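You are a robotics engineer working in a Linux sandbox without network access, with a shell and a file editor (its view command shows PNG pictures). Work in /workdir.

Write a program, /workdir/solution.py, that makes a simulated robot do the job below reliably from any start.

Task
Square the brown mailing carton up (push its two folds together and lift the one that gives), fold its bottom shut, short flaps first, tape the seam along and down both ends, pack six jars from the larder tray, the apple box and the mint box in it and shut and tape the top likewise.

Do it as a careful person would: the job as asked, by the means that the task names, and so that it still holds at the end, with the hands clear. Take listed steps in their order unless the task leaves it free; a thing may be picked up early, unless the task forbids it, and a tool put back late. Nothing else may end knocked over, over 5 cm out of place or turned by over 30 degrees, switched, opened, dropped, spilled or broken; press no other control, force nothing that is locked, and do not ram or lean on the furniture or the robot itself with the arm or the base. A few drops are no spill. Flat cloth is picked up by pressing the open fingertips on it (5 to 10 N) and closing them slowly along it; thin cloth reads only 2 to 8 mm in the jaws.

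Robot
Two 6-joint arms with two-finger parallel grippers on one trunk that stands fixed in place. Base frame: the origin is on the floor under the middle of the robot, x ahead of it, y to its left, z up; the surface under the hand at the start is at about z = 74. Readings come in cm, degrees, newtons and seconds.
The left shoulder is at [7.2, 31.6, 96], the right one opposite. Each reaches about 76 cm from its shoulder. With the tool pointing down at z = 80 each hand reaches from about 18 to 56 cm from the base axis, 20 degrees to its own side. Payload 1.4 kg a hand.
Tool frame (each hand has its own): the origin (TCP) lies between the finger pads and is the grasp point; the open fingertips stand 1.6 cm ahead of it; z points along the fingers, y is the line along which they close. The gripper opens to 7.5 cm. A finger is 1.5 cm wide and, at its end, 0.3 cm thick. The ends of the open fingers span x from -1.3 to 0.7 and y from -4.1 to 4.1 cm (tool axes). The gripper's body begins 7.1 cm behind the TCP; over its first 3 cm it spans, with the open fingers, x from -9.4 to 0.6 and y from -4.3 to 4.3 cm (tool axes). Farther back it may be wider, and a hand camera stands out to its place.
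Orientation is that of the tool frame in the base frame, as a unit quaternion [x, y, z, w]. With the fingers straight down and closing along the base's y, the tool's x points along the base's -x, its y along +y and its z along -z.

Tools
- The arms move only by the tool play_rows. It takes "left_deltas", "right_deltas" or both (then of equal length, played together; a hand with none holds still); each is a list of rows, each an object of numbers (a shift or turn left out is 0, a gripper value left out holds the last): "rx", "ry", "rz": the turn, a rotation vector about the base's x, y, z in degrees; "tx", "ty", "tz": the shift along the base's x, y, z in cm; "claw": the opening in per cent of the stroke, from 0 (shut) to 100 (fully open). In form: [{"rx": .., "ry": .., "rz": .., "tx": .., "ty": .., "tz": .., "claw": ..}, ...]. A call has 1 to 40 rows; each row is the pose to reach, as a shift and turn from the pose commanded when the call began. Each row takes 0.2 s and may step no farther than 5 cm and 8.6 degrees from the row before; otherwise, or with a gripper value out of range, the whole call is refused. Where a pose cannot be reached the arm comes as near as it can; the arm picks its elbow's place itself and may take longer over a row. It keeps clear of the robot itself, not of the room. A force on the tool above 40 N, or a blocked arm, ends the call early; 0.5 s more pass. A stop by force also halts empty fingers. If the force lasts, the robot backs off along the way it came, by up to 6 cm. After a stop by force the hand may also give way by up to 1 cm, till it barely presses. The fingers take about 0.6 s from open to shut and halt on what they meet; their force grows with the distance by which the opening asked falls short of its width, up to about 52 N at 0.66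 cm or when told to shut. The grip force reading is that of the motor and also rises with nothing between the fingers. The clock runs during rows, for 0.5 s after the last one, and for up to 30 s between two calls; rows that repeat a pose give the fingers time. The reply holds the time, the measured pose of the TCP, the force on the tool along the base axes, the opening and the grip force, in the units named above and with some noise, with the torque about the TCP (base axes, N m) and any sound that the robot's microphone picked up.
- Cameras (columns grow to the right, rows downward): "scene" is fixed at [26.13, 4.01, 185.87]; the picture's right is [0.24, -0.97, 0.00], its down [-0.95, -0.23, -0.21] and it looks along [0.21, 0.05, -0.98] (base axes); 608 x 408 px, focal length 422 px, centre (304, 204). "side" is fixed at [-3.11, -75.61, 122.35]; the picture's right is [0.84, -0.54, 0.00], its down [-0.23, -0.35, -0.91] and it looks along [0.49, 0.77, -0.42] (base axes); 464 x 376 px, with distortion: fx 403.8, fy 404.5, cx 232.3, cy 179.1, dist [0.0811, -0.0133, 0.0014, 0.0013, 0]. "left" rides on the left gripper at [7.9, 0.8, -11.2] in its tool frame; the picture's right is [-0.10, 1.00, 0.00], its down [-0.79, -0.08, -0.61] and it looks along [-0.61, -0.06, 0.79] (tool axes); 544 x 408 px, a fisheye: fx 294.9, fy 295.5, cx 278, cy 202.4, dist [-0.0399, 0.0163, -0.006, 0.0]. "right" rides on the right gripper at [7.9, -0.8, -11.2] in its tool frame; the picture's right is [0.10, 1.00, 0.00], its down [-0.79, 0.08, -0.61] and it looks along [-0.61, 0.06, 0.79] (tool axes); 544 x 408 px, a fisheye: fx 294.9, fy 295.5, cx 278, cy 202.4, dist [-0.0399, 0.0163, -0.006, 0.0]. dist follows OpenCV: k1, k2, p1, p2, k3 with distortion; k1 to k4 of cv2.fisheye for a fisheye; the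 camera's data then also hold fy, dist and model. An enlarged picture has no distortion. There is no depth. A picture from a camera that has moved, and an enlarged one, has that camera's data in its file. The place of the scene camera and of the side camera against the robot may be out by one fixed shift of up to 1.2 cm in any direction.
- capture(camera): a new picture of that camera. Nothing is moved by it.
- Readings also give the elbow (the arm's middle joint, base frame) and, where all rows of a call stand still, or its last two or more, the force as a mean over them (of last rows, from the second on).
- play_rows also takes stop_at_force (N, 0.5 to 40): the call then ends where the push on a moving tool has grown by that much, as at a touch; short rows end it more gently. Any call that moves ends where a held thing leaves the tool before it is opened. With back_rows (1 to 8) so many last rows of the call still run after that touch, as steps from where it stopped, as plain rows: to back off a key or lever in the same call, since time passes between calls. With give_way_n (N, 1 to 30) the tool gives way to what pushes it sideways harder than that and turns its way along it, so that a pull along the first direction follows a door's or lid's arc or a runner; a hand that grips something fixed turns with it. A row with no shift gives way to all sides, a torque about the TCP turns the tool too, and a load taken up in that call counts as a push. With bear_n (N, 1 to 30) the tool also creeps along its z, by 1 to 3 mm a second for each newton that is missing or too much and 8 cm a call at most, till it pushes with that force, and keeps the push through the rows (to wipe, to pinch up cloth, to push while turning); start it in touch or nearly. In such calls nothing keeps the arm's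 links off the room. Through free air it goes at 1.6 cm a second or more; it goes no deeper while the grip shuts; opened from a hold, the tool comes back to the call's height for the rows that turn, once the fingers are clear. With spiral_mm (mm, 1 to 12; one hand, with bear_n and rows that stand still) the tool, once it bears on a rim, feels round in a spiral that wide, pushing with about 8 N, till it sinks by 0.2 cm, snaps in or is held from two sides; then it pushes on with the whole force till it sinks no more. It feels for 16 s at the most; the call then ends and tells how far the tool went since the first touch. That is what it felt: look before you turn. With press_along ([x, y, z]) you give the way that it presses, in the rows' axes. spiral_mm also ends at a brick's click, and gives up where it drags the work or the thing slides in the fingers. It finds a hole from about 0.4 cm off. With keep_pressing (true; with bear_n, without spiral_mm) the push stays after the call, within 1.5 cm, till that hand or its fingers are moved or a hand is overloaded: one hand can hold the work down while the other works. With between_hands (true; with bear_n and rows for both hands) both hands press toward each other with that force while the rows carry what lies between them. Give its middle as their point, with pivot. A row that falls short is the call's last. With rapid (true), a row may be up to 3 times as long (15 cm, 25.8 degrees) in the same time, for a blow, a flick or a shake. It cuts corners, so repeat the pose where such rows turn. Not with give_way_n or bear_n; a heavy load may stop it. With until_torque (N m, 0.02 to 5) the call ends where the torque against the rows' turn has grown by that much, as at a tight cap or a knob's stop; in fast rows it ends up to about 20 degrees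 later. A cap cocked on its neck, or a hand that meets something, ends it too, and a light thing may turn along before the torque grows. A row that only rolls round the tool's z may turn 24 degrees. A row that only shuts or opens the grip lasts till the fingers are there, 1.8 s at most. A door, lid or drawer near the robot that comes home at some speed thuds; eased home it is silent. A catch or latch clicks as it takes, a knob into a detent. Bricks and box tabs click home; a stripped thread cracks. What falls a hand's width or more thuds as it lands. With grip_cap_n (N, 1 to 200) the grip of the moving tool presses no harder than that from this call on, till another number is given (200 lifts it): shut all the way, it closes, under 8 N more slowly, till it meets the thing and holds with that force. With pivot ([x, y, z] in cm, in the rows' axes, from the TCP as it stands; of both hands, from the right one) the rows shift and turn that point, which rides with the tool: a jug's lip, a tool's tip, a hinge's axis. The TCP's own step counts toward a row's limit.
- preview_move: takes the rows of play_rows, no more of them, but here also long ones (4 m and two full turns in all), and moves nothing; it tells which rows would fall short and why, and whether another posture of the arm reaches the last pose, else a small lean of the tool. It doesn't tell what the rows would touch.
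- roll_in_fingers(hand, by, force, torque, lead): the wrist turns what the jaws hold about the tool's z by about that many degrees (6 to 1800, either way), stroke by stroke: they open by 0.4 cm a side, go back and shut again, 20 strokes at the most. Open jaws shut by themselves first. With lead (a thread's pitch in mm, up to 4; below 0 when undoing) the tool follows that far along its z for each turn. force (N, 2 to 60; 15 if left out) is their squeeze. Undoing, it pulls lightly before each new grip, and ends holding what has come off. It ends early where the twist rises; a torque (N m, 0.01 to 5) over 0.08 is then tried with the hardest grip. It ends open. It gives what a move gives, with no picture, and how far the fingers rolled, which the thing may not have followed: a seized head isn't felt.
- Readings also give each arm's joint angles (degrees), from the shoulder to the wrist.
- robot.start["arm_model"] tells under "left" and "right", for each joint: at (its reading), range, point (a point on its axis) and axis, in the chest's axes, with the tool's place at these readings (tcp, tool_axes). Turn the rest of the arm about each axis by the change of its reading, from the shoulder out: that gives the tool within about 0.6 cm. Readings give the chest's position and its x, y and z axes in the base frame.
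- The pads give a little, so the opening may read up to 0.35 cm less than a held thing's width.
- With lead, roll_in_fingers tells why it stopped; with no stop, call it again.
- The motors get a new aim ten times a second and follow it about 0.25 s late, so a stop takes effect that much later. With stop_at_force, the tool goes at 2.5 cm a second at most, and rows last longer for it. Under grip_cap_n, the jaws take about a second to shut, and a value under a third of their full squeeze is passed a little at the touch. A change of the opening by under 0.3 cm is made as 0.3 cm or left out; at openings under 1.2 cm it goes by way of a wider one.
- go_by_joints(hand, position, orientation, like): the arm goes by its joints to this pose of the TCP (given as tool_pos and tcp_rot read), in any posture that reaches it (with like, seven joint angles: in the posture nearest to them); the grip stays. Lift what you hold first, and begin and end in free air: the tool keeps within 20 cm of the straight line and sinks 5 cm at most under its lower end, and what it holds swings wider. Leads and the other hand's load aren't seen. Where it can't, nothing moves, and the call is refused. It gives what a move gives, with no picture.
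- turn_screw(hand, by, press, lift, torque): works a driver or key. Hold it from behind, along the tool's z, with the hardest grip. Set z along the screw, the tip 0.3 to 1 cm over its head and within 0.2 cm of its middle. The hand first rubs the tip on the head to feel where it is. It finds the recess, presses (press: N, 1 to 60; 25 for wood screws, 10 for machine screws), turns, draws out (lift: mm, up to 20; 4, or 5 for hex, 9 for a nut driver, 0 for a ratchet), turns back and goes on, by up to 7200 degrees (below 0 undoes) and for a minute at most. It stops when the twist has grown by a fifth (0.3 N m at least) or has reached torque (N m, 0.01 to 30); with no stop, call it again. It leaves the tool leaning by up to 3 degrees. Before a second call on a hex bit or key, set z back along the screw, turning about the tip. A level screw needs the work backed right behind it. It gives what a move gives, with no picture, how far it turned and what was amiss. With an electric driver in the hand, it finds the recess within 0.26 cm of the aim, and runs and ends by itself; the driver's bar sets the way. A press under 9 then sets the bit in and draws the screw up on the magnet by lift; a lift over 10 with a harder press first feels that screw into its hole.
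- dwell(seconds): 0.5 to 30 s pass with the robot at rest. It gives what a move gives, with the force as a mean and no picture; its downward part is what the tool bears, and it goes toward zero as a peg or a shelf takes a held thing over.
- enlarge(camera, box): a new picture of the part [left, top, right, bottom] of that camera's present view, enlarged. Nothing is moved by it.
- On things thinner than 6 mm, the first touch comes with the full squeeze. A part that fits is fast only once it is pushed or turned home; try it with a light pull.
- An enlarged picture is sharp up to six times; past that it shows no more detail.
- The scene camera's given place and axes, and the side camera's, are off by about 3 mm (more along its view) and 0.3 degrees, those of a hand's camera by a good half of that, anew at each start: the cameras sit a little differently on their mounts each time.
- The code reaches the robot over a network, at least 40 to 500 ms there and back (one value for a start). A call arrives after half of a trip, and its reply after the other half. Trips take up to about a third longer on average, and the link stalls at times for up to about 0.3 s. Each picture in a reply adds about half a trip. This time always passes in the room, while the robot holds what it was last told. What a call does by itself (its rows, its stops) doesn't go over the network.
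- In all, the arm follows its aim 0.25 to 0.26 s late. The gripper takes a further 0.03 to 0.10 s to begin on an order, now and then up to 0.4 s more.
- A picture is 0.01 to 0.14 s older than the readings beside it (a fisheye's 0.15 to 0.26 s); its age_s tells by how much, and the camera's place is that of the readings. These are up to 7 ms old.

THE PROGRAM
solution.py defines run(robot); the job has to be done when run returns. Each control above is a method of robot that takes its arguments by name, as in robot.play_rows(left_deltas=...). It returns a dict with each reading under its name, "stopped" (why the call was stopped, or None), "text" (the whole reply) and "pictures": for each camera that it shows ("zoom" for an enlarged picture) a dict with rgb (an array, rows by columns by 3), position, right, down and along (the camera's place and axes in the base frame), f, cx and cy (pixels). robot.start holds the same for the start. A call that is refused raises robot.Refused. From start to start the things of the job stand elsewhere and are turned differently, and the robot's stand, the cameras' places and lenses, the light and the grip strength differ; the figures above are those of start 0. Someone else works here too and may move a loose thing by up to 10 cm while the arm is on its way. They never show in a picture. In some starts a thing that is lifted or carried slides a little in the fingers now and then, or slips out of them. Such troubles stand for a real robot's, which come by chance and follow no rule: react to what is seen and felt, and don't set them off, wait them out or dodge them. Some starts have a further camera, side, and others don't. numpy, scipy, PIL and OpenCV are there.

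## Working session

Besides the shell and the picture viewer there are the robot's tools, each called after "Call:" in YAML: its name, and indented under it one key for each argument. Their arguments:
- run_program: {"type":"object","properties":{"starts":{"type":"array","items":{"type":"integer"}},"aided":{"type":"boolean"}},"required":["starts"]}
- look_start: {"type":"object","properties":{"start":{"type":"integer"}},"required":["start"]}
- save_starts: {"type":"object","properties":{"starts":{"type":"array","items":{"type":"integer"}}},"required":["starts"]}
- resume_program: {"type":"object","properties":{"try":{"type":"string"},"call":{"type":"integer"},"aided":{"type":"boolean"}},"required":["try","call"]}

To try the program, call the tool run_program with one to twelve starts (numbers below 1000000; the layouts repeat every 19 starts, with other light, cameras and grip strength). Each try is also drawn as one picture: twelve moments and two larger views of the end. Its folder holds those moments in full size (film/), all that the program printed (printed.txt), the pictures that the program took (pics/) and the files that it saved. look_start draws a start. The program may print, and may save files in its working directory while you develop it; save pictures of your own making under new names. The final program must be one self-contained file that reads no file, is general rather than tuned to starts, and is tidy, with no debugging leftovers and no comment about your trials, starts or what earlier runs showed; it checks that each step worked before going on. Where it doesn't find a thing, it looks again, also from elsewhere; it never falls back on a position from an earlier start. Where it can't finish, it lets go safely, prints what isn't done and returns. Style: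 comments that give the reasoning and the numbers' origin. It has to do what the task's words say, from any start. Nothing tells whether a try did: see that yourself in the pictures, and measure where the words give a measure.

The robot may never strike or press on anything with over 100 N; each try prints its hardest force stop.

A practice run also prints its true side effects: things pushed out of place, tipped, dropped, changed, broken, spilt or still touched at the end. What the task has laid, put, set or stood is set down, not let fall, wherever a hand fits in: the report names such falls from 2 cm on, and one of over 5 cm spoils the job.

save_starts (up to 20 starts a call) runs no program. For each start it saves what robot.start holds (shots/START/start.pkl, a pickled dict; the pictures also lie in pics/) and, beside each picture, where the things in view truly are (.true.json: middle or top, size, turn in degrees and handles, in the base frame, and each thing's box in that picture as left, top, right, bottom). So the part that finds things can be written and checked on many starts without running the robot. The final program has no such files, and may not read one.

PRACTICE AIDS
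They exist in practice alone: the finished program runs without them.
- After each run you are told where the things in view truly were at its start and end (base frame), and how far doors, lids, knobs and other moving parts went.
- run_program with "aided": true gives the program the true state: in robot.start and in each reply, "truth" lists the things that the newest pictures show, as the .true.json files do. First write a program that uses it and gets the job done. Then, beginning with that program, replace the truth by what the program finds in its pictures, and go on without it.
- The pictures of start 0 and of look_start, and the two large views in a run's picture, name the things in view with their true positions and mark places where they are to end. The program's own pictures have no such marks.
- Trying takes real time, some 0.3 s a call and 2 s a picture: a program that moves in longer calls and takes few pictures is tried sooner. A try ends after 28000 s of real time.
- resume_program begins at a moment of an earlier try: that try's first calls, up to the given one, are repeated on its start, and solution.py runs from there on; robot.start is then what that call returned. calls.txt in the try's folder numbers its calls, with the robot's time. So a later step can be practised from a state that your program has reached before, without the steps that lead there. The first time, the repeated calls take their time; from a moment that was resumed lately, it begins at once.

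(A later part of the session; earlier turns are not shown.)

```bash
cd /workdir && sed -n 420,612p src/i_job.py; cat src/f_plan.py
```

```text
    def tape(self):
        gun = self.things["tape gun"]
        if not self.carton.taped:
            if not self.rig.left.push.any():
                if self.handiest("right", gun, [TAPE_GRIP])[1] < 0.8:
                    self.bring(gun, self.parking)
                self.fold()
            self.fetch_gun(gun)
            self.lay_strip()
            self.put("right", self.parking)
        self.bring(gun, self.parking)
        self.see_carton([self.carton.released()])
        if not self.carton.taped:
            raise Failed("the tape does not hold the flaps from end to end")

    # ---- turning over

    def lay_down(self):
        """A fingertip on each end wall, to one side of the carton's weight: lifted, it swings onto its side by itself."""
        rig = self.rig
        # Where it was taped, the right hand cannot get round its far end.
        self.slide(self.carton.changed(self.spot @ BEFORE_PINCH), {s: lid_drag(s) for s in SIDES}, 2.2)
        for side in SIDES:
            rig.arms[side].contact = PINCH_TIPS[side]
        self.hover(0, **{s: beside_pinch(s, Pose(PINCH)) for s in SIDES})
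        self.maybe = [self.carton, laid_down(self.spot), Carton(self.spot @ Pose((0, -10, 0)), ON_BOTTOM)]

        def hands(*axes, apart=0.0):
            return {s: [pinch(s, axis, apart) for axis in axes] for s in SIDES}

        def squeeze(axis):
            return {s: -7 * hand_sign(s) * axis.R[:, 0] for s in SIDES}

        first = self.carton.pose @ Pose(PINCH)
        rig.move(**hands(first, apart=1.5))
        rig.move(**hands(first), step=0.6)
        rig.move(**hands(first), push=squeeze(first), rows=4, hold=1)
        rig.move(**hands(first.shifted((PINCH_CLEAR - PINCH[2]) * EZ)), step=1)
        # If it hangs short of level, the flaps' edge lands first: the hands go forward as they sink, so that it need not slide.
        high, *sinking, last = (self.spot @ Pose((0, y, z)) for y, z in ((3, PINCH_CLEAR), (3, 15.5), (-1, 12.8), (0, PINCH_LYING - 0.2)))
        rig.move(**hands(high), push=squeeze(high), step=1.2, turn=3, hold=3)
        rig.move(**hands(*sinking, last), step=0.8)
        rig.move(**hands(last, apart=0.3), push=0, rows=3)
        rig.move(**hands(last, apart=2))
        rig.move(**{s: beside_pinch(s, last) for s in SIDES})
        self.things["carton"] = laid_down(self.spot)
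        for side in SIDES:
            rig.arms[side].contact = TIP
            rig.travel(side, READY[side])
        self.see_carton(self.maybe[::2])

    def turn_over(self):
        if self.carton.height == ON_FLAPS:
            self.lay_down()
        if self.carton.height == ON_FLAPS:
            raise Failed("the carton does not turn over")
        self.stand(self.upright)

    # ---- packing

    def pack(self, side, names, slot):
        """Packs one of the named things: one that has been begun with, else the nearest that is handy."""
        rig, arm = self.rig, self.rig.arms[side]
        choice = sorted((self.things[n] for n in names if n not in self.packed), key=lambda t: (t.home is None, t.centre[0]))
        thing, tall = choice[0], choice[0].tall
        grips = [top_grip(yaw, slot.lean) for yaw in (sorted(range(-180, 180, 15), key=abs) if isinstance(thing, Jar) else (0, 180))]
        if thing.home is None:
            thing = next((t for t in choice if self.handiest(side, t, grips)[1] > 0.8), thing)
        self.make_way(side)
        grip = self.fetch(side, thing, grips)
        hold = slot_pose(slot, tall) @ top_grip(0, slot.lean)
        self.see_carton()
        # The way in: half way to the middle and 1.5 cm over the flaps' edges, tilted if the arm needs it; then over its place.
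        over = self.carton.pose @ hold.shifted(vec(-slot.x / 2, -slot.y / 2, ON_BOTTOM + HINGE_TO_EDGE + 1.5 - FLOOR))
        entry = eased(side, over, over(0, 0, tall))
        rig.travel(side, entry)
        # Should it land on a rim, it is tried a little to the middle, to the empty end, and to either side.
        for shift in ((0, 0), -0.6 * unit((slot.x, slot.y)), (-0.7, 0), (-0.3, 0.7), (-0.3, -0.7), (0.6, 0)):
            frame = self.carton.pose
            way_down = frame @ hold.shifted(vec(slot.dx + shift[0], slot.dy + shift[1], 0))
            above = way_down.shifted(7.8 * EZ)
            above = eased(side, above, above(0, 0, tall), 3)
            rig.move(**{side: above}, step=2, turn=5, hold=1)
            if arm.adrift:
                arm.catch_up()
            if self.lower(side, way_down):
                break
            self.note("blocked", frame.inv()(arm.at.p) - hold.p)
            rig.move(**{side: arm.aim.shifted(1.5 * EZ)})
            self.see_carton()
        else:
            raise Failed("the %s does not go into the carton" % thing.name)
        hold = frame @ hold
        rig.move(**{side: Pose((*hold.p[:2], arm.aim.p[2]), hold.R)}, step=0.7)
        self.let_go(side, hold @ grip.inv(), 0.5)
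        rig.move(**{side: [above, entry]}, step=2.5)
        # It was felt to go down to the floor. Glare or a flap may hide it now, so it is amiss only if it is seen lying.
        view = rig.look(side)
        found = self.search(thing, view, thing.centre, 5) or self.search(thing, view, thing.centre, 7, True)
        self.note("packed", thing.name, found and frame.inv()(found.p) - frame.inv()(thing.pose.p))
        thing.pose = found or thing.pose
        if thing.rest is not thing.rests[0]:
            raise Failed("the %s has fallen over in the carton" % thing.name)
        self.packed[thing.name] = frame.inv() @ thing.pose

    def close_top(self):
        for name in self.packed:
            del self.things[name]
        self.packed = {}
        self.fold()

    def return_gun(self):
        gun = self.things["tape gun"]
        self.bring(gun, gun.home)
        self.clear_view(READY)
        self.refind(gun)
        if change(gun.pose, gun.home) > 3.5:
            raise Failed("the tape gun is not back in its place")

    # ---- the whole

    def steps(self):
        jars = ["jar %d" % k for k in range(1, 7)]
        return [("look the bench over", self.survey), ("find room to work in", self.plan),
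                ("move the tape gun aside", lambda: self.bring(self.things["tape gun"], self.parking)),
                ("square the carton up", self.square), ("stand it bottom up", lambda: self.stand(self.standing)),
                ("fold the bottom shut", self.fold), ("tape the bottom", self.tape), ("turn the carton over", self.turn_over),
                *[("pack jar %d" % (k + 1), functools.partial(self.pack, "left", jars, SLOTS[k])) for k in range(6)],
                *[("pack the " + name, functools.partial(self.pack, "right", [name], slot)) for name, slot in zip(BOXES, SLOTS[6:])],
                ("fold the top shut", self.close_top), ("tape the top", self.tape), ("put the tape gun back", self.return_gun)]

    def recover(self):
        """Takes both hands clear and looks how things stand."""
        for side in reversed(SIDES):
            self.withdraw(side)
        if self.parking is None:
            return
        others = self.maybe
        if not self.carton.taped and max(self.carton.angles) > 60:
            # The flaps have sprung back, unless the beginning of a strip holds them.
            others, self.things["carton"] = [self.carton] * (min(self.carton.angles) == 90), self.carton.released()
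        unsquared = self.carton.lying and self.carton.height == ON_FLAPS
        self.see_carton(others, self.in_work, range(-88, 31, 4) if unsquared else ())
        gun = self.things["tape gun"]
        if gun.fallen:
            self.refind(gun)
            for box in self.loose(Box):     # it may have hit them as it fell
                box.fallen = True
        for thing in self.loose():
            # What cannot be found now may lie hidden by the gun; it is looked for again when it is needed.
            with contextlib.suppress(Failed):
                if thing.fallen:
                    self.refind(thing)
        self.right_gun(gun)

    def persist(self, step, tries=5):
        """Does a step. Each one starts from how things stand, so after a mishap it is simply begun again."""
        for attempt in range(tries):
            try:
                if attempt:
                    self.recover()
                step()
                self.maybe, self.in_work = [], []
                return
            except Failed as mishap:
                self.note("MISHAP", mishap)
                if attempt == tries - 1:
                    raise

    def give_up(self):
        """Lets go of everything, and puts the gun back if that can still be done."""
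        with contextlib.suppress(Failed):
            self.persist(self.recover, 1)
        gun = self.things.get("tape gun")
        if gun and gun.home:
            with contextlib.suppress(Failed):
                self.persist(self.return_gun, 2)
        for side in SIDES:
            with contextlib.suppress(Failed):
                self.withdraw(side)


def run(robot):
    job = Job(robot)
    steps = job.steps()
    for k, (name, step) in enumerate(steps):
        try:
            job.persist(step)
        except Failed as reason:
            job.give_up()
            print("Not done: %s (%s)." % (", ".join(name for name, _ in steps[k:]), reason))
            return
    print("Done: the carton is packed and taped.")


# ------------------------------------------------------------------ planning

def best(candidates, margins, enough=2.0):
    """The first candidate with enough margin everywhere, or else the one whose least margin is greatest; and that margin."""
    found, most = None, -np.inf
    for candidate in candidates:
        least = np.inf
        for margin in margins(candidate):
            least = min(least, margin)
            if least <= most:
                break
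        else:
            found, most = candidate, least
            if most >= enough:
                break
    return found, most


def places(xs, ys, yaws, near):
    """Poses on a grid at the height of a given one, the nearest to it first."""
    poses = [(x, y, yaw) for x in xs for y in ys for yaw in yaws]
    poses.sort(key=lambda p: math.hypot(p[0] - near.p[0], p[1] - near.p[1], wrap(p[2] - heading(near.R[:, 0])) / 4))
    return (place(*p, near.p[2]) for p in poses)


class Work:
    """The room that a stage of the job takes, in the carton's frame: holds (side, pose, claw), loose shapes, and the
    points that need the bench under them."""

    def __init__(self, holds, shapes, feet):
        self.holds, self.shapes, self.feet = holds, shapes, feet

    def at(self, frame):
        return Work([(s, frame @ p, c) for s, p, c in self.holds], [placed(frame, b) for b in self.shapes], frame(self.feet))


def squaring_work():
    holds = [("left", left_stop(1.2), 0), ("right", right_lift(2, 1.2), 100)] + [("right", right_lift(a), 100) for a in (50, 90)]
    holds += [("right", right_straddle(a), 100) for a in (92, 132)] + [(s, drag(s), 0) for s in SIDES]
    wall = lattice((-FLAT_WIDE / 2, -WIDE, 0), (FLAT_WIDE / 2, 0, 0))
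    shapes = [lattice((-FLAT_WIDE / 2, -FLAT_LONG / 2, 0.5), (FLAT_WIDE / 2, FLAT_LONG / 2, 0.5)),
              placed(Pose((0, FLAT_LONG / 2, 0), rot(EX, -135)), wall)]
    return Work(holds, shapes, brick((-6, -FLAT_LONG / 2, 0), (6, FLAT_LONG / 2, 0)))


def raising_work(carton, goal, slant):
    path = raising(carton, goal, slant)
    poses = [path[0].shifted(-5 * path[0].R[:, 2]), *path[::2], goal @ flap_hold(carton.height, slant, 0)]
    return Work([("left", p, 60) for p in poses], [], [])


def sealing_work(height):
    guns = [gun_at(height, *p) for p in ((-16, -5, -10), (-10, 1.7, 0), (8, 1.2, 25), (12.55, -5, 50), (12.55, -5, 26))]
    holds = [("right", short_fold(f, height, a), 0) for f in (NEAR, FAR) for a in (0, 45, 105)]
    holds += [("left", fork(f, height, a)[0], 60) for f in (FIRST, SECOND) for a in (0, 52, 90)]
    holds += [("right", bar(height, 0), 0), ("right", bar(height, 6), 0), ("right", pin(height), 0)]
    holds += [("right", g @ TAPE_GRIP, 30) for g in guns]
    if height == ON_BOTTOM:
        for k, slot in enumerate(SLOTS):
            hold = slot_pose(slot, JAR_HEIGHT if k < 6 else BOX[2]) @ top_grip(0, slot.lean)
            holds += [("left" if k < 6 else "right", hold.shifted(rise * EZ), 75) for rise in (0, 6)]
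    body = lattice((-11.4, -7.9, 0), (11.4, 7.9, height + FLAP), 2.5)
    return Work(holds, [body] + [placed(g, Gun.balls) for g in guns], brick((-7, -3.5, 0), (7, 3.5, 0)) * (1.25 if height == ON_FLAPS else 1))


def laying_work():
    """In the frame of the spot over which the carton is laid down."""
    first, raised, last = BEFORE_PINCH @ Pose(PINCH), Pose((0, 3, PINCH_CLEAR)), Pose((0, 0, PINCH_LYING))
    holds = [(s, p, 0) for s in SIDES for p in (BEFORE_PINCH @ lid_drag(s), beside_pinch(s, first), pinch(s, raised),
                                                pinch(s, last), beside_pinch(s, last))]
    return Work(holds, [lattice((-11.4, -9, 0), (11.4, 15, 18), 2.5)], brick((-8.7, -6, 0), (8.7, 3.4, 0)))
```

```bash
cd /workdir && cat src/a_base.py
```

```text
import collections
import contextlib
import functools
import itertools
import math
import re

import cv2
import numpy as np
from scipy import ndimage, optimize, spatial
from scipy.spatial.transform import Rotation

TABLE = 74.0
EX, EY, EZ = np.eye(3)
SIDES = ("left", "right")

# The carton, outside: long and short walls, their height, and the flaps (half a short wall).
LONG, WIDE, DEEP, FLAP, CARD = 22.0, 15.0, 9.6, 7.5, 0.35
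FLAT_LONG, FLAT_WIDE = LONG + WIDE + 0.1, DEEP + 2 * FLAP + 0.2

TAPE_WIDTH = 4.8
STROKE = 7.5                      # the gripper's widest opening
TIP = np.array([-0.3, 0, 1.6])    # middle of the shut fingertips in the tool's frame


class Failed(Exception):
    """A step did not work, or was broken off by something unforeseen."""


# ------------------------------------------------------------------ geometry

def vec(*a):
    return np.array(a, float)


def unit(v):
    v = np.asarray(v, float)
    return v / np.linalg.norm(v)


def rot(axis, deg):
    return cv2.Rodrigues(unit(axis) * math.radians(deg))[0]


def rotvec(R):
    """Rotation vector in degrees."""
    return np.degrees(Rotation.from_matrix(R).as_rotvec())


def from_rotvec(v):
    return cv2.Rodrigues(np.radians(v))[0]


def heading(v):
    return math.degrees(math.atan2(v[1], v[0]))


def level(deg):
    return vec(math.cos(math.radians(deg)), math.sin(math.radians(deg)), 0)


def wrap(a, period=360.0):
    return (a + period / 2) % period - period / 2


class Pose:
    """A rigid frame: origin p and axes R (columns)."""

    def __init__(self, p=(0, 0, 0), R=None):
        self.p = np.array(p, float)
        self.R = np.eye(3) if R is None else np.array(R, float)

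    def __matmul__(self, other):
        return Pose(self.p + self.R @ other.p, self.R @ other.R)

    def __call__(self, *pts):
        pts = np.array(pts[0] if len(pts) == 1 else pts, float)
        return pts @ self.R.T + self.p

    def inv(self):
        return Pose(-self.R.T @ self.p, self.R.T)

    def shifted(self, v):
        return Pose(self.p + v, self.R)

    def turned(self, axis, deg, about=None):
        about = self.p if about is None else about
        Q = rot(axis, deg)
        return Pose(about + Q @ (self.p - about), Q @ self.R)

    def toward(self, other, t):
        return Pose(self.p + t * (other.p - self.p), from_rotvec(t * rotvec(other.R @ self.R.T)) @ self.R)

    def gap(self, other):
        """Distance (cm) and angle (degrees) to another pose."""
        return np.linalg.norm(other.p - self.p), np.linalg.norm(rotvec(other.R @ self.R.T))


def change(a, b):
    """How far two poses are apart; 8 degrees count as 1 cm."""
    distance, angle = a.gap(b)
    return distance + angle / 8


def tip_at(point, R, tip=TIP):
    """The pose with these axes that puts one of its own points, as a rule the fingertips, at a place."""
    return Pose(point - R @ tip, R)


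def place(x, y, yaw, z=TABLE):
    return Pose((x, y, z), rot(EZ, yaw))


def tool_axes(z, x):
    """Tool axes with the fingers along z and the camera side as near to x as can be."""
    z = unit(z)
    x = unit(np.asarray(x, float) - z * np.dot(x, z))
    return np.column_stack([x, np.cross(z, x), z])


def down(yaw=0.0, lean=0.0, toward=None):
    """Fingers down, the camera behind them as seen along the heading yaw; lean tips them toward that or another heading."""
    return rot(level(90 + (yaw if toward is None else toward)), -lean) @ rot(EZ, yaw) @ np.diag([-1.0, 1.0, -1.0])


# ---------------------------------------------------------------- kinematics
# Link lengths as robot.start["arm_model"] gives them with the arm turned to its zero posture.
SHOULDER_Z, SHOULDER_OUT, UPPER = 96.0, 2.0, 26.4
FORE, FORE_BEND = math.hypot(24.5, 6.0), math.degrees(math.atan2(6.0, 24.5))
WRIST, WRIST_TO_TCP = 7.4, vec(4.4, 0, 16.63)
# A straight elbow may snap over to its other side and stay there, so it is always kept bent by 8 degrees.
REACH = math.sqrt(UPPER ** 2 + FORE ** 2 + 2 * UPPER * FORE * math.cos(math.radians(8)))
LIMITS = np.array([[-148, 173], [-88, 118], [FORE_BEND + 6, 175], [-88, 88], [2, 178], [-118, 118]], float)


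def hand_sign(side):
    return 1.0 if side == "left" else -1.0


def arm_frames(side, q):
    """Shoulder, elbow, wrist-pitch and wrist-centre points and the tool's pose at the joint angles q."""
    s = hand_sign(side)
    R = rot(EZ, -s * q[0])
    shoulder = vec(6, 30 * s, SHOULDER_Z) + R @ vec(SHOULDER_OUT, 0, 0)
    R = R @ rot(EY, q[1])
    elbow = shoulder + R @ vec(0, 0, UPPER)
    R = R @ rot(EY, q[2] - 90)
    pitch = elbow + R @ vec(24.5, 0, 6.0)
    R = R @ rot(EY, q[3])
    centre = pitch + R @ vec(WRIST, 0, 0)
    R = R @ rot(EZ, s * (q[4] - 90)) @ rot(EX, -s * q[5]) @ rot(EY, 90)
    return shoulder, elbow, pitch, centre, Pose(centre + R @ WRIST_TO_TCP, R)


def solve_arm(side, pose):
    """Joint angles for a tool pose and their least room (degrees) to a limit; the room is negative out of reach."""
    s = hand_sign(side)
    w = pose.p - pose.R @ WRIST_TO_TCP - vec(6, 30 * s, SHOULDER_Z)
    yaw = heading(w)
    R = rot(EZ, -yaw) @ pose.R
    z = R[:, 2]
    tilt = math.degrees(math.atan2(-z[2], z[0]))
    if tilt < -120:
        tilt += 360
    swing = math.degrees(math.asin(np.clip(z[1], -1, 1)))
    x = (rot(EY, tilt) @ rot(EZ, swing)).T @ R[:, 0]
    roll = math.degrees(math.atan2(x[1], -x[2]))
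    r = math.hypot(w[0], w[1]) - SHOULDER_OUT - WRIST * math.cos(math.radians(tilt))
    h = w[2] + WRIST * math.sin(math.radians(tilt))
    d = math.hypot(r, h)
    short = max(d - REACH, 0.0)
    d = min(max(d, 2.0), REACH)
    inner = math.degrees(math.acos((UPPER ** 2 + FORE ** 2 - d * d) / (2 * UPPER * FORE)))
    lift = math.degrees(math.atan2(r, h) - math.acos((UPPER ** 2 + d * d - FORE ** 2) / (2 * UPPER * d)))
    bend = 180 - inner + FORE_BEND
    q = vec(-s * yaw, lift, bend, tilt - lift - bend + 90, 90 + s * swing, -s * roll)
    # A nearly straight elbow is a limit too: 12 degrees from straight is counted as none to spare.
    room = min(np.min(q - LIMITS[:, 0]), np.min(LIMITS[:, 1] - q), 168 - inner - 10 * short)
    return q, room


def glide(side, a, b):
    """Poses along the straight line between two postures; unlike a straight line of the tool it meets no joint limit."""
    qa, qb = solve_arm(side, a)[0], solve_arm(side, b)[0]
    distance, angle = a.gap(b)
    n = math.ceil(max(np.abs(qb - qa).max() / 7.5, distance / 3.8, angle / 7.5, 0.1))
    return [arm_frames(side, qa + k / n * (qb - qa))[-1] for k in range(1, n)] + [b]


def eased(side, pose, about=None, room=6):
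    """The pose, with the fingers tipped away from the shoulder as far as it takes to reach it."""
    across = level(90 + heading(pose.p - vec(6, 30 * hand_sign(side), 0)))
    poses = [pose.turned(across, -lean, about) for lean in range(0, 61, 4)]
    return max(poses, key=lambda p: min(solve_arm(side, p)[1], room))


# -------------------------------------------------------------------- shapes

def chain(a, b, radius):
    """Balls (rows of x, y, z, radius) along a line."""
    n = 2 + int(np.linalg.norm(np.subtract(b, a)) / max(radius, 1.0))
    return np.column_stack([np.linspace(a, b, n), np.full(n, radius)])


def ring(middle, radius, n, size):
    return np.array([[*(middle + radius * level(360 * k / n)), size] for k in range(n)])


@functools.lru_cache(64)
def hand_shape(gap):
    """The gripper as balls in the tool's frame, as measured in side views; gap is its opening."""
    parts = [chain((-4.4, 0, -10), (-4.4, 0, -15), 2.9), chain((-4.4, 0, -17), (-4.4, 0, -17), 4.2),
             chain((-1.6, 0, -13.1), (7, 0, -13.1), 0.9), chain((8.5, -1, -12.6), (8.5, 1, -12.6), 1.6)]
    for s in (-1, 1):
        for z, back, thick in ((1.5, -0.5, 0.2), (0.7, -1.3, 0.35), (-0.3, -2.2, 0.5), (-1.5, -3.4, 0.8),
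                               (-2.8, -4.9, 1.25), (-4.0, -6.4, 1.7)):
            y, r = s * (gap + thick) / 2, thick / 2
            parts.append(chain((0.6 - r, y, z), (back + r, y, z), r))
        parts.append(chain((-8.5, s * (gap / 2 + 1.15), -5.9), (-0.6, s * (gap / 2 + 1.15), -5.9), 1.15))
        parts += [chain((-8.5, s * y, -8.0), (-0.3, s * y, -8.0), 0.9) for y in (1.1, 3.4)]
    return np.vstack(parts)


def arm_shape(side, pose):
    """The links from the shoulder to the wrist as balls, as measured in pictures; the forearm is cranked at the elbow."""
    q = solve_arm(side, pose)[0]
    shoulder, elbow, pitch, centre, _ = arm_frames(side, q)
    across = level(90 - hand_sign(side) * q[0])
    crank = pitch - 19 * rot(across, FORE_BEND) @ unit(pitch - elbow)
    motor = np.cross(unit(centre - pitch), across)
    return np.vstack([chain(shoulder, elbow, 3.6), chain(crank, pitch, 3.5), chain(pitch, centre + 3 * motor, 3.4),
                      chain(centre + 3 * motor, centre + 6 * motor, 3.4)]
                     + [chain(elbow + s * across, crank + s * across, 3.2) for s in (-2, 2)])


def arm_and_hand(side, pose, claw):
    return np.vstack([placed(pose, hand_shape(round(STROKE * claw / 100, 1))), arm_shape(side, pose)])


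def lattice(low, high, pitch=2.0):
    """Points that fill a box, as balls of no size."""
    axes = [np.linspace(a, b, 1 + math.ceil((b - a) / pitch)) for a, b in zip(low, high)]
    return np.array(list(itertools.product(*axes, [0.0])))


def placed(pose, balls):
    return np.column_stack([pose(balls[:, :3]), balls[:, 3]])


class Block:
    """A box-shaped obstacle."""

    def __init__(self, pose, size):
        self.pose, self.half = pose, np.array(size, float) / 2

    def distance(self, balls):
        d = np.abs(self.pose.inv()(balls[:, :3])) - self.half
        return np.min(np.linalg.norm(np.maximum(d, 0), axis=1) + np.minimum(d.max(1), 0) - balls[:, 3])


class Balls:
    """An obstacle made of balls."""

    def __init__(self, balls):
        self.balls = balls

    def distance(self, balls):
        return np.min(spatial.distance.cdist(self.balls[:, :3], balls[:, :3]) - self.balls[:, 3:] - balls[:, 3])


# ------------------------------------------------------------------- cameras

class View:
    """One picture with the data of its camera."""

    def __init__(self, pic):
        self.rgb = np.asarray(pic["rgb"])
        self.pose = Pose(pic["position"], Rotation.from_matrix(
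            np.column_stack([pic["right"], pic["down"], pic["along"]])).as_matrix())
        self.f = vec(pic["f"], pic.get("fy", pic["f"]))
        self.c = vec(pic["cx"], pic["cy"])
        self.model = pic.get("model")
        self.dist = np.array(pic.get("dist", np.zeros(5)), float)

    def _bend(self, n):
        r2 = np.sum(n * n, -1, keepdims=True)
        k = self.dist
        if self.model == "fisheye":
            r = np.sqrt(r2) + 1e-9
            t = np.arctan(r)
            return n / r * t * (1 + t * t * (k[0] + t * t * (k[1] + t * t * (k[2] + t * t * k[3]))))
        if self.model:
            x, y = n[..., :1], n[..., 1:]
            skew = np.concatenate([2 * k[2] * x * y + k[3] * (r2 + 2 * x * x),
                                   k[2] * (r2 + 2 * y * y) + 2 * k[3] * x * y], -1)
            return n * (1 + r2 * (k[0] + r2 * (k[1] + r2 * k[4]))) + skew
        return n

    def pixel(self, pts):
        """Pixel (column, row; whole numbers at pixel middles) of base-frame points."""
        c = (np.asarray(pts, float) - self.pose.p) @ self.pose.R
        return self._bend(c[..., :2] / np.maximum(c[..., 2:], 1e-3)) * self.f + self.c - 0.5

    def ray(self, px):
        want = (np.asarray(px, float) + 0.5 - self.c) / self.f
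        n = want
        if self.model == "fisheye":
            k, d = self.dist, np.linalg.norm(want, axis=-1, keepdims=True) + 1e-9
            t = d
            for _ in range(8):
                t = d / (1 + t * t * (k[0] + t * t * (k[1] + t * t * (k[2] + t * t * k[3]))))
            n = want / d * np.tan(np.minimum(t, 1.55))
        elif self.model:
            for _ in range(8):
                n = n + want - self._bend(n)
        return np.concatenate([n, np.ones_like(n[..., :1])], -1) @ self.pose.R.T

    def at_height(self, px, z):
        d = self.ray(px)
        return self.pose.p + d * ((z - self.pose.p[2]) / d[..., 2])[..., None]
```

```bash
cd /workdir && cat src/e_world.py
```

```text
# ------------------------------------------------------- things and their holds

HOVER = 7.0       # the height over a grip from which a thing is looked at, and to which it is lifted
UPRIGHT, ON_SIDE, ON_FACE, UPSIDE_DOWN = np.eye(3), rot(EY, 90), rot(EX, 90), rot(EX, 180)


def claw_for(gap):
    return 100 * min(gap, STROKE) / STROKE


def backed_off(hold, distance):
    """A hold left straight upward; but along the fingers where one of them lies under what they grip."""
    return hold.shifted(distance * (EZ if abs(hold.R[2, 1]) < 0.25 else -hold.R[:, 2]))


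def top_grip(yaw, lean):
    """The pads on the upper 1.8 cm of a jar or box; the hand leans toward its camera."""
    return tip_at(vec(0, 0, -0.7), down(yaw, -lean), vec(-0.3, 0, 0.5))


class Thing:
    """A loose thing. Its kind has a shape (balls), a weight (N) that acts at its middle, and its rests, the proper one first.

    home is where it was first taken from; a fallen one has yet to be found, in whatever rest.
    slack is how far it can slide down between the fingers and still be held.
    """
    squeeze, slack = 200, 1.75

    def __init__(self, name, pose=None):
        self.name, self.pose, self.home, self.fallen = name, pose, None, False

    @property
    def centre(self):
        return self.pose(self.middle)

    @property
    def rest(self):
        return max(self.rests, key=lambda r: r.pose.R[2] @ self.pose.R[2])

    def shape(self, pose=None):
        return placed(pose or self.pose, self.balls)

    def distance(self, balls):
        return Balls(self.shape()).distance(balls)

    def grips(self):
        """By its top while it stands; else across its middle, at a slant that lets the hand stand it up."""
        if self.rest is self.rests[0]:
            return [top_grip(yaw, -lean) for lean in range(0, 71, 10) for yaw in self.yaws]
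        return [tip_at(self.middle, down(yaw, s * lean), vec(-0.3, 0, 0.7))
                for lean in (40, 55, 30, 70, 90, 110, 125, 145, 170, 10) for s in (1, -1) for yaw in self.yaws]


class Jar(Thing):
    weight, middle, tall, yaws = 1.5, vec(0, 0, -JAR_HEIGHT / 2), JAR_HEIGHT, range(0, 360, 30)
    balls = np.vstack([ring(vec(0, 0, z), JAR_RADIUS - 0.8, 8, 0.8) for z in (-0.8, -5.8)] + [chain((0, 0, -2.5), (0, 0, -4.1), JAR_RADIUS)])
    whole = [(0.7, ("gold", "red", "label"), JAR_SOLIDS), (0.3, ("gold",), LID_SOLIDS)]
    rests = [Rest(UPRIGHT, middle, JAR_HEIGHT / 2, [(1, ("gold",), LID_SOLIDS)], (0, 0, 0), 2.1, 0, 0.4),
             Rest(ON_SIDE, middle, JAR_RADIUS, whole, middle, 2.1, 360, 0.3),
             Rest(UPSIDE_DOWN, middle, JAR_HEIGHT / 2, whole, middle, 2.1, 0, 0.3)]

    def jaws(self, grip):
        """Its width between the fingers in this grip."""
        return 2 * JAR_RADIUS


class Box(Thing):
    weight, middle, tall, yaws = 0.5, vec(0, 0, -BOX[2] / 2), BOX[2], range(0, 360, 90)
    balls = np.column_stack([brick(BOX * (-0.5, -0.5, -1) + 0.7, BOX * (0.5, 0.5, 0) - 0.7), np.full(27, 0.85)])
    squeeze = 12      # light card is spoilt by a hard grip

    def __init__(self, name, colour):
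        Thing.__init__(self, name)
        whole = [(1, (colour, "label"), BOX_SOLIDS)]
        # The label sits nearer to the top, which tells the ends of a lying box apart.
        self.rests = [Rest(UPRIGHT, self.middle, BOX[2] / 2, whole, (0, 0, 0), 1.5, 180, 0.28),
                      Rest(ON_FACE, self.middle, BOX[1] / 2, whole + [(-0.1, (colour,), LABEL_SOLIDS)], self.middle, 1.5, 360, 0.3),
                      Rest(ON_SIDE, self.middle, BOX[0] / 2, whole, self.middle, 1.5, 180, 0.3)]

    def jaws(self, grip):
        return BOX[0] if abs(grip.R[0, 1]) > 0.7 else BOX[1]


class Gun(Thing):
    weight, middle, slack = 3.7, vec(4, 1.5, 0), 4.3
    balls = np.vstack([ring(HUB + z * EZ, 4.0, 14, 1.35) for z in (-1.5, 1.3)] + [
        chain((-12, 0, 0), (0, 0, 0), 1.3), chain(ROLLER - 1.7 * EZ, ROLLER + 1.7 * EZ, ROLLER_RADIUS),
        chain((15.5, 0, -2), (15.5, 0, 2), 0.9), chain((16, -3, -2.2), (1, -2, -2.2), 0.7),
        chain((15.5, 0, -2.2), (9, 2, -2.2), 0.7), chain((-1, -0.8, -2.2), (-1, 3, -2.2), 0.7)])
    rests = [Rest(UPRIGHT, middle, GUN_Z, [(1, ("red",), GUN_SOLIDS)], HUB + 2.5 * EZ, 3.3, 360, 0.42),
             Askew(ON_ROLL[0])]

    @property
    def rest(self):
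        return self.rests[int(self.pose.R[2, 2] < LYING_FLAT)]

    def jaws(self, grip):
        return 5.2 if grip.p[0] > 0 else 2.2

    def grips(self):
        """A fallen gun is taken across its roll and plate, or by its handle from any side."""
        if self.rest is self.rests[0]:
            return HANDLE_GRIPS
        grips = [Pose(HUB + 3.7 * level(np.clip(way, -150, -60)) - 0.2 * EZ, tool_axes(-level(way), level(way + camera)))
                 for way in sorted(range(-180, 30, 15), key=lambda w: abs(w + 90)) for camera in (90, -90)]
        grips += [Pose((x, 0, 0), rot(EX, face + roll) @ down(yaw, lean)) @ Pose(0.5 * EZ)
                  for roll in (0, 20, -20) for x in (-3.6, -6) for face in (0, 90, 180, 270)
                  for yaw, lean in ((0, 25), (0, 45), (0, 10), (180, 0), (180, 25), (180, -25))]
        return [g for g in grips if (self.pose @ g).R[2, 2] < -0.3 and all(
            self.distance(placed(backed_off(self.pose @ g, back), hand_shape(min(self.jaws(g) + 3, STROKE)))) > gap
            for back, gap in ((0, 0.5), (3, 0.5), (HOVER, 2)))]


# Only with the camera over the roll can the arm reach all the poses of taping; where the gun lies at first,
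# it can only be reached with the camera toward the handle's end.
TAPE_GRIP = Pose((-1.6, 0, -0.7), down(180))
HANDLE_GRIPS = [Pose((-3.4, 0, z), rot(EX, roll) @ down(0, lean)) for roll in (0, 20, -20) for z in (-0.7, 0.2)
                for lean in (25, 12, 38, 50)] + [TAPE_GRIP] + [Pose((-3.4, 0, -0.7), down(180, lean)) for lean in (15, 30)]


def tilted(gun, angle):
    """The gun that lies flat at this pose, raised over the rim of its roll and the end of its handle."""
    rim = HUB + ROLL_RADIUS * level(110.6) - GUN_Z * EZ
    return gun @ Pose(-0.5 * EZ * (angle > 0)).turned(level(20.6), -angle, rim)


# The carton's frame lies under its middle, z toward the flaps that are worked on, x toward the left arm.
# The flaps are named by the way they face; FIRST and SECOND are the long ones in the order of folding.
NEAR, FAR, FIRST, SECOND = range(4)
FACING = (EX, -EX, -EY, EY)
HALF_LONG, HALF_WIDE, HINGE_TO_EDGE = (LONG + CARD) / 2, (WIDE + CARD) / 2, 7.6
# Height of the long flaps' hinges with the carton on its open flaps, and on its shut bottom; the short ones' lie 0.4 lower.
ON_FLAPS, ON_BOTTOM, FLOOR = 17.2, 9.8, 0.75


def flap_frame(flap, height, angle):
    """At the middle of a flap's hinge: x out of its outer face, z toward its free edge. Upright is 0 degrees, shut 90."""
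    out, short = FACING[flap], flap in (NEAR, FAR)
    along = np.cross(EZ, out)
    hinge = out * (HALF_LONG if short else HALF_WIDE) + (height - 0.4 * short) * EZ
    return Pose(hinge, np.column_stack([out, along, EZ])).turned(along, -angle)


def on_flap(flap, height, angle, radius, shift=0.0):
    return flap_frame(flap, height, angle)(CARD / 2, 0, radius) + shift


class Carton:
    """The opened carton; skew is the angle by which its walls are out of square."""

    def __init__(self, pose, height, angles=(0, 0, 0, 0), skew=0.0, taped=False):
        self.pose, self.height, self.angles, self.skew, self.taped = pose, height, list(angles), skew, taped

    @property
    def lying(self):
        return self.pose.R[2, 2] < 0.5

    @property
    def middle(self):
        return self.pose(0, 0, self.height - DEEP / 2)

    def changed(self, pose=None, skew=None, flap=None, angle=None):
        angles = [angle if k == flap else a for k, a in enumerate(self.angles)]
        return Carton(pose or self.pose, self.height, angles, self.skew if skew is None else skew, self.taped)

    def released(self):
        """With neither hand nor tape on them, flaps spring back to some 55 degrees; a long one keeps the short ones down."""
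        angles = [a if k < FIRST and self.angles[FIRST] > 30 else min(a, 55) for k, a in enumerate(self.angles)]
        return Carton(self.pose, self.height, angles, self.skew)

    def panels(self):
        """The four walls and the four flaps, each as its frame (see flap_frame), half width and length."""
        sin, cos = level(self.skew)[1::-1]
        along, across = WIDE / 2 * sin, WIDE / 2 * (1 - cos)
        sheared = [Pose(across * EY).turned(EZ, self.skew, LONG / 2 * FACING[k] + across * EY) for k in (NEAR, FAR)]
        sheared += [Pose((along, 2 * across, 0)), Pose((-along, 0, 0))]
        walls = [(k, 180, ((WIDE, LONG)[k >= FIRST] + CARD * cos) / 2, self.height - 0.4 * (k < FIRST)) for k in range(4)]
        flaps = [(k, a, (7.2, LONG / 2)[k >= FIRST], HINGE_TO_EDGE) for k, a in enumerate(self.angles)]
        return [(self.pose @ sheared[k] @ flap_frame(k, self.height, a), half, length) for k, a, half, length in walls + flaps]

    def distance(self, balls):
        return min(Block(frame @ Pose((0, 0, length / 2)), (CARD, 2 * half, length)).distance(balls) for frame, half, length in self.panels())


# Squaring, in the flat carton's frame. The lower long wall stays on the bench; the short wall to its right swings up.
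LEFT_STOP, RIGHT_LIFT = vec(-0.3, -0.3, 1.6), vec(-0.3, -STROKE / 2, 1.6)
SWING_Y = FLAT_LONG / 2 - LONG
FLAT = 2        # degrees at which the short walls of the flat carton stand


def drag(side):
    """Shut fingertips on top of the flat carton; leaning, they reach further."""
    return tip_at(vec(-2, 11 * hand_sign(side), 1.0), down(0, 20, -30 * hand_sign(side)))


def left_stop(apart=0.0, rise=0.0):
    """The shut left fingers stand on the bench at the left fold, leaning out so that the wall can rise past them."""
    return tip_at(vec(-2, FLAT_LONG / 2 + apart, 0.33 + rise), rot(EX, -30) @ down(), LEFT_STOP)


def right_lift(angle, apart=0.0, rise=0.0):
    """The outer right finger's inner face on the right fold, with the short wall raised to this angle."""
    fold = vec(-2, SWING_Y, 0.23 + rise) + rot(EX, -angle) @ vec(0, -WIDE, 0) - apart * EY
    return tip_at(fold, rot(EX, 14 + angle / 6) @ down(), RIGHT_LIFT)


def right_straddle(angle, lean=12, drop=1.45):
    """The right hand astride the upper right corner: one finger beside the short wall, the other on top of the carton."""
    a = math.radians(angle)
    corner = vec(-2, SWING_Y - WIDE * math.cos(a), 0.7 + WIDE * math.sin(a))
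    point = corner + vec(0, drop / math.tan(a) - CARD / math.sin(a), -drop)
    return tip_at(point, rot(EY, -22) @ rot(EX, lean) @ down(), RIGHT_LIFT)


def tube(flat, angle):
    """The carton that lay flat there, its bottom flaps toward the robot, with its short walls raised to this angle."""
    middle = vec(FLAT_WIDE / 2, SWING_Y + LONG / 2 - WIDE / 2 * math.cos(math.radians(angle)), WIDE / 2 + CARD)
    return Carton(flat @ Pose(middle, np.column_stack([EY, -EZ, -EX])), ON_FLAPS, skew=angle - 90)


SLANTS = (42, 36, 48, 30, 54)


def flap_hold(height, slant, bend):
    """The left hand on the upper long flap. It comes in at a slant and bends the flap out, as a level wrist is out of reach."""
    hold = Pose((0.5, -HALF_WIDE, height + 5.9), tool_axes(rot(EY, slant) @ -EZ, EX))
    return hold.turned(EX, bend, vec(0, -HALF_WIDE, height))


def raising(carton, goal, slant):
    """The left hand's way from the carton as it lies or stands to where it is to stand; the carton keeps 2 cm above the bench."""
    tall, start = carton.height + HINGE_TO_EDGE, carton.pose
    middle, hull = vec(0, 0, tall / 2), brick((-11, -7.85, 0), (11, 7.85, tall))
    turn, path = wrap(heading(goal.R[:, 0]) - heading(start.R[:, 0])), []
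    for t in np.linspace(0, 1, 13):
        R = rot(EZ, t * turn) @ start.R @ rot(EX, 90 * t * carton.lying)
        pose = tip_at((1 - t) * start(middle) + t * goal(middle), R, middle)
        pose = pose.shifted((TABLE + 2 * min(1, 8 * t) - pose(hull)[:, 2].min()) * EZ)
        path.append(pose @ flap_hold(carton.height, slant, (18 - 8 * t) * carton.lying))
    return path


# Folding, in the carton's frame. The empty carton weighs 1 N and a flap resists with 3 to 4 N, so every
# push on a flap has to point mostly downward, or the carton slides or tips.
TIP_EDGE = vec(0.3, 0, 1.6)
FORK_X = {FIRST: 8.2, SECOND: 6.5}


def short_fold(flap, height, angle):
    """The nearly level backs of the shut right fingers on a short flap's edge; late in the fold, their tips on its face."""
    R = rot(EX, -14 if flap == FAR else -8) @ down(heading(-FACING[flap]), -30)
    up_the_back = np.interp(angle, [0, 45, 65, 75], [3, 2.4, 2, 0])
    point = on_flap(flap, height, angle, np.interp(angle, [65, 75], [HINGE_TO_EDGE, 5.6]), -0.5 * EY)
    return tip_at(point, R, vec(-0.5, 0, 1.6) + up_the_back * vec(-0.69, 0, -0.72))


def bar(height, rise):
    """The right hand laid on its back: fingertips and heel, 11 cm apart, hold both short flaps down."""
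    return tip_at(vec(5.8, 2.8, height - 0.22 + rise), rot(EX, -2 * max(rise - 2, 0)) @ down(180, -35), vec(-0.5, 0, 1.6))


def fork(flap, height, angle, wider=0.0):
    """The left hand astride a long flap, and its opening. The outer pad bears on the edge, where it does not slip,
    and the inner fingertip keeps it there; then the hand stands up and opens, so that both tips end on the lid."""
    out = FACING[flap]
    axis = np.cross(out, EZ)
    if flap == FIRST:
        gap = np.interp(angle, [0, 10, 20, 30, 40, 52, 62, 72, 82, 90], [3.1, 2.25, 1.65, 1.2, 0.8, 0.8, 1.7, 2.6, 3.1, 3.3])
        roll = np.interp(angle, [52, 62, 72, 82, 90], [50, 44, 22, 8, 0])
    else:       # the inner tip has to cross the first flap's edge some 0.7 cm above it
        gap = np.interp(angle, [0, 20, 40, 52, 62, 72, 90], [3.6, 2.6, 2.0, 2.0, 3.4, 4.8, 4.8])
        roll = np.interp(angle, [52, 62, 72, 82, 90], [50, 36, 16, 5, 0])
    R = rot(axis, roll) @ down(180, 58)
    depth = np.interp(angle, [0, 40, 60, 80], [1.8, 1.6, 1.6, 1.9])
    point = on_flap(flap, height, angle, HINGE_TO_EDGE, FORK_X[flap] * EX) - depth * rot(axis, max(angle, roll)) @ EZ
    return tip_at(point, R, vec(0.5, np.sign(out @ R[:, 1]) * (gap + wider) / 2, 1.6)), gap + wider


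def pin(height):
    """The shut right fingers on the first long flap."""
    return tip_at(on_flap(FIRST, height, 90, 5.8, -2 * EX), down(-90, 18), TIP_EDGE)


def corner_holds(height):
    """The left fingers on the lid's near corner. The hand leans far out, so that the forearm passes beside the gun's handle;
    the fingers stay side by side, since the edge of one that lies flat on the lid digs into it."""
    return [tip_at(vec(9.3, -6.3, height + 0.25), rot(level(90 + toward), -lean) @ down(toward + roll), TIP_EDGE)
            for lean, toward, roll in ((55, 140, 30), (60, 140, 15), (64, 130, 15))]


# The roller's way round the near corner (x, height over the lid, the gun's pitch), clear of the corner itself.
ROUND_CORNER = ((10.3, 1.5, 38), (12.2, 1.5, 44), (13.1, 0.6, 48), (13.1, -1.3, 50))


def gun_at(height, x, z, pitch, y=0.0):
    """The gun in the carton's frame, by its roller's place over the lid; at no pitch it hangs straight down."""
    R = rot(EY, pitch) @ np.column_stack([-EZ, -EX, EY])
    return tip_at(vec(x, y, height + 0.25 + z), R, ROLLER)


# Where the standing carton's end walls are pinched to lay it down: level with its weight, and 4 cm beside it.
PINCH = vec(0, 4, 10.8)
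PINCH_TIPS = dict(left=vec(-0.5, 0, 1.6), right=vec(0.6, 0, 1.6))
PINCH_LYING = PINCH[1] + HALF_WIDE + CARD / 2       # its height when the carton lies
PINCH_CLEAR = 17.5                                  # and when the carton's farthest corner swings 1.5 cm over the bench
BEFORE_PINCH = Pose(-EY)                            # where it stands beforehand, seen from the spot where it is laid down


def lid_drag(side):
    """Shut fingertips near opposite corners of the taped carton, where they have the most leverage to turn it."""
    s = hand_sign(side)
    return tip_at(vec(9 * s, -5.5 * s, ON_FLAPS + 0.25), down(-130 - 15 * s, 36))


def pinch(side, axis, apart=0.0):
    """One corner of a shut hand's tips on an end wall, so that the carton can swing round the axis frame's x."""
    R = down(160, 60) @ rot(EZ, -90) if side == "left" else down(-40, 55) @ rot(EZ, 65)
    return axis @ tip_at((HALF_LONG + CARD / 2 + apart) * hand_sign(side) * EX, R, PINCH_TIPS[side])


def beside_pinch(side, axis):
    pose = pinch(side, axis, 2)
    return pose.shifted(3 * EZ - 5 * pose.R[:, 2])


def laid_down(spot):
    """The taped carton as it lies with its pinched places over this spot, its open flaps toward the robot."""
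    return Carton(spot @ Pose((0, PINCH[2] - ON_BOTTOM - HINGE_TO_EDGE, HALF_WIDE + CARD / 2), np.column_stack([EX, -EZ, EY])), ON_BOTTOM)


# Places in the carton for six jars and then the boxes: x, y, the hand's heading, its lean toward the camera, and the offset
# at which it comes down. They are the outcome of a numerical search for the widest gap, 0.9 cm, that hand and load keep
# on their way down from the flaps and from what is packed before.
Slot = collections.namedtuple("Slot", "x y yaw lean dx dy")
SLOTS = [Slot(*s) for s in (
    (4.3, 4.7, 279, 2, -0.8, -1.0), (7.9, 0.3, 169, 3, -0.7, -1.8), (4.3, -4.4, 133, 10, -2.1, 0.6), (0.9, -0.1, 186, 0, -1.4, 0.2),
    (-2.0, -4.7, 90, 3, -2.9, 0.9), (-1.5, 4.7, 274, 3, -2.9, -0.9), (-7.7, -2.6, 363, 23, 0.7, 2.3), (-7.2, 4.0, 309, 5, 0.2, -0.6))]


def slot_pose(slot, tall):
    return Pose((slot.x, slot.y, FLOOR + tall), rot(EZ, slot.yaw))
```

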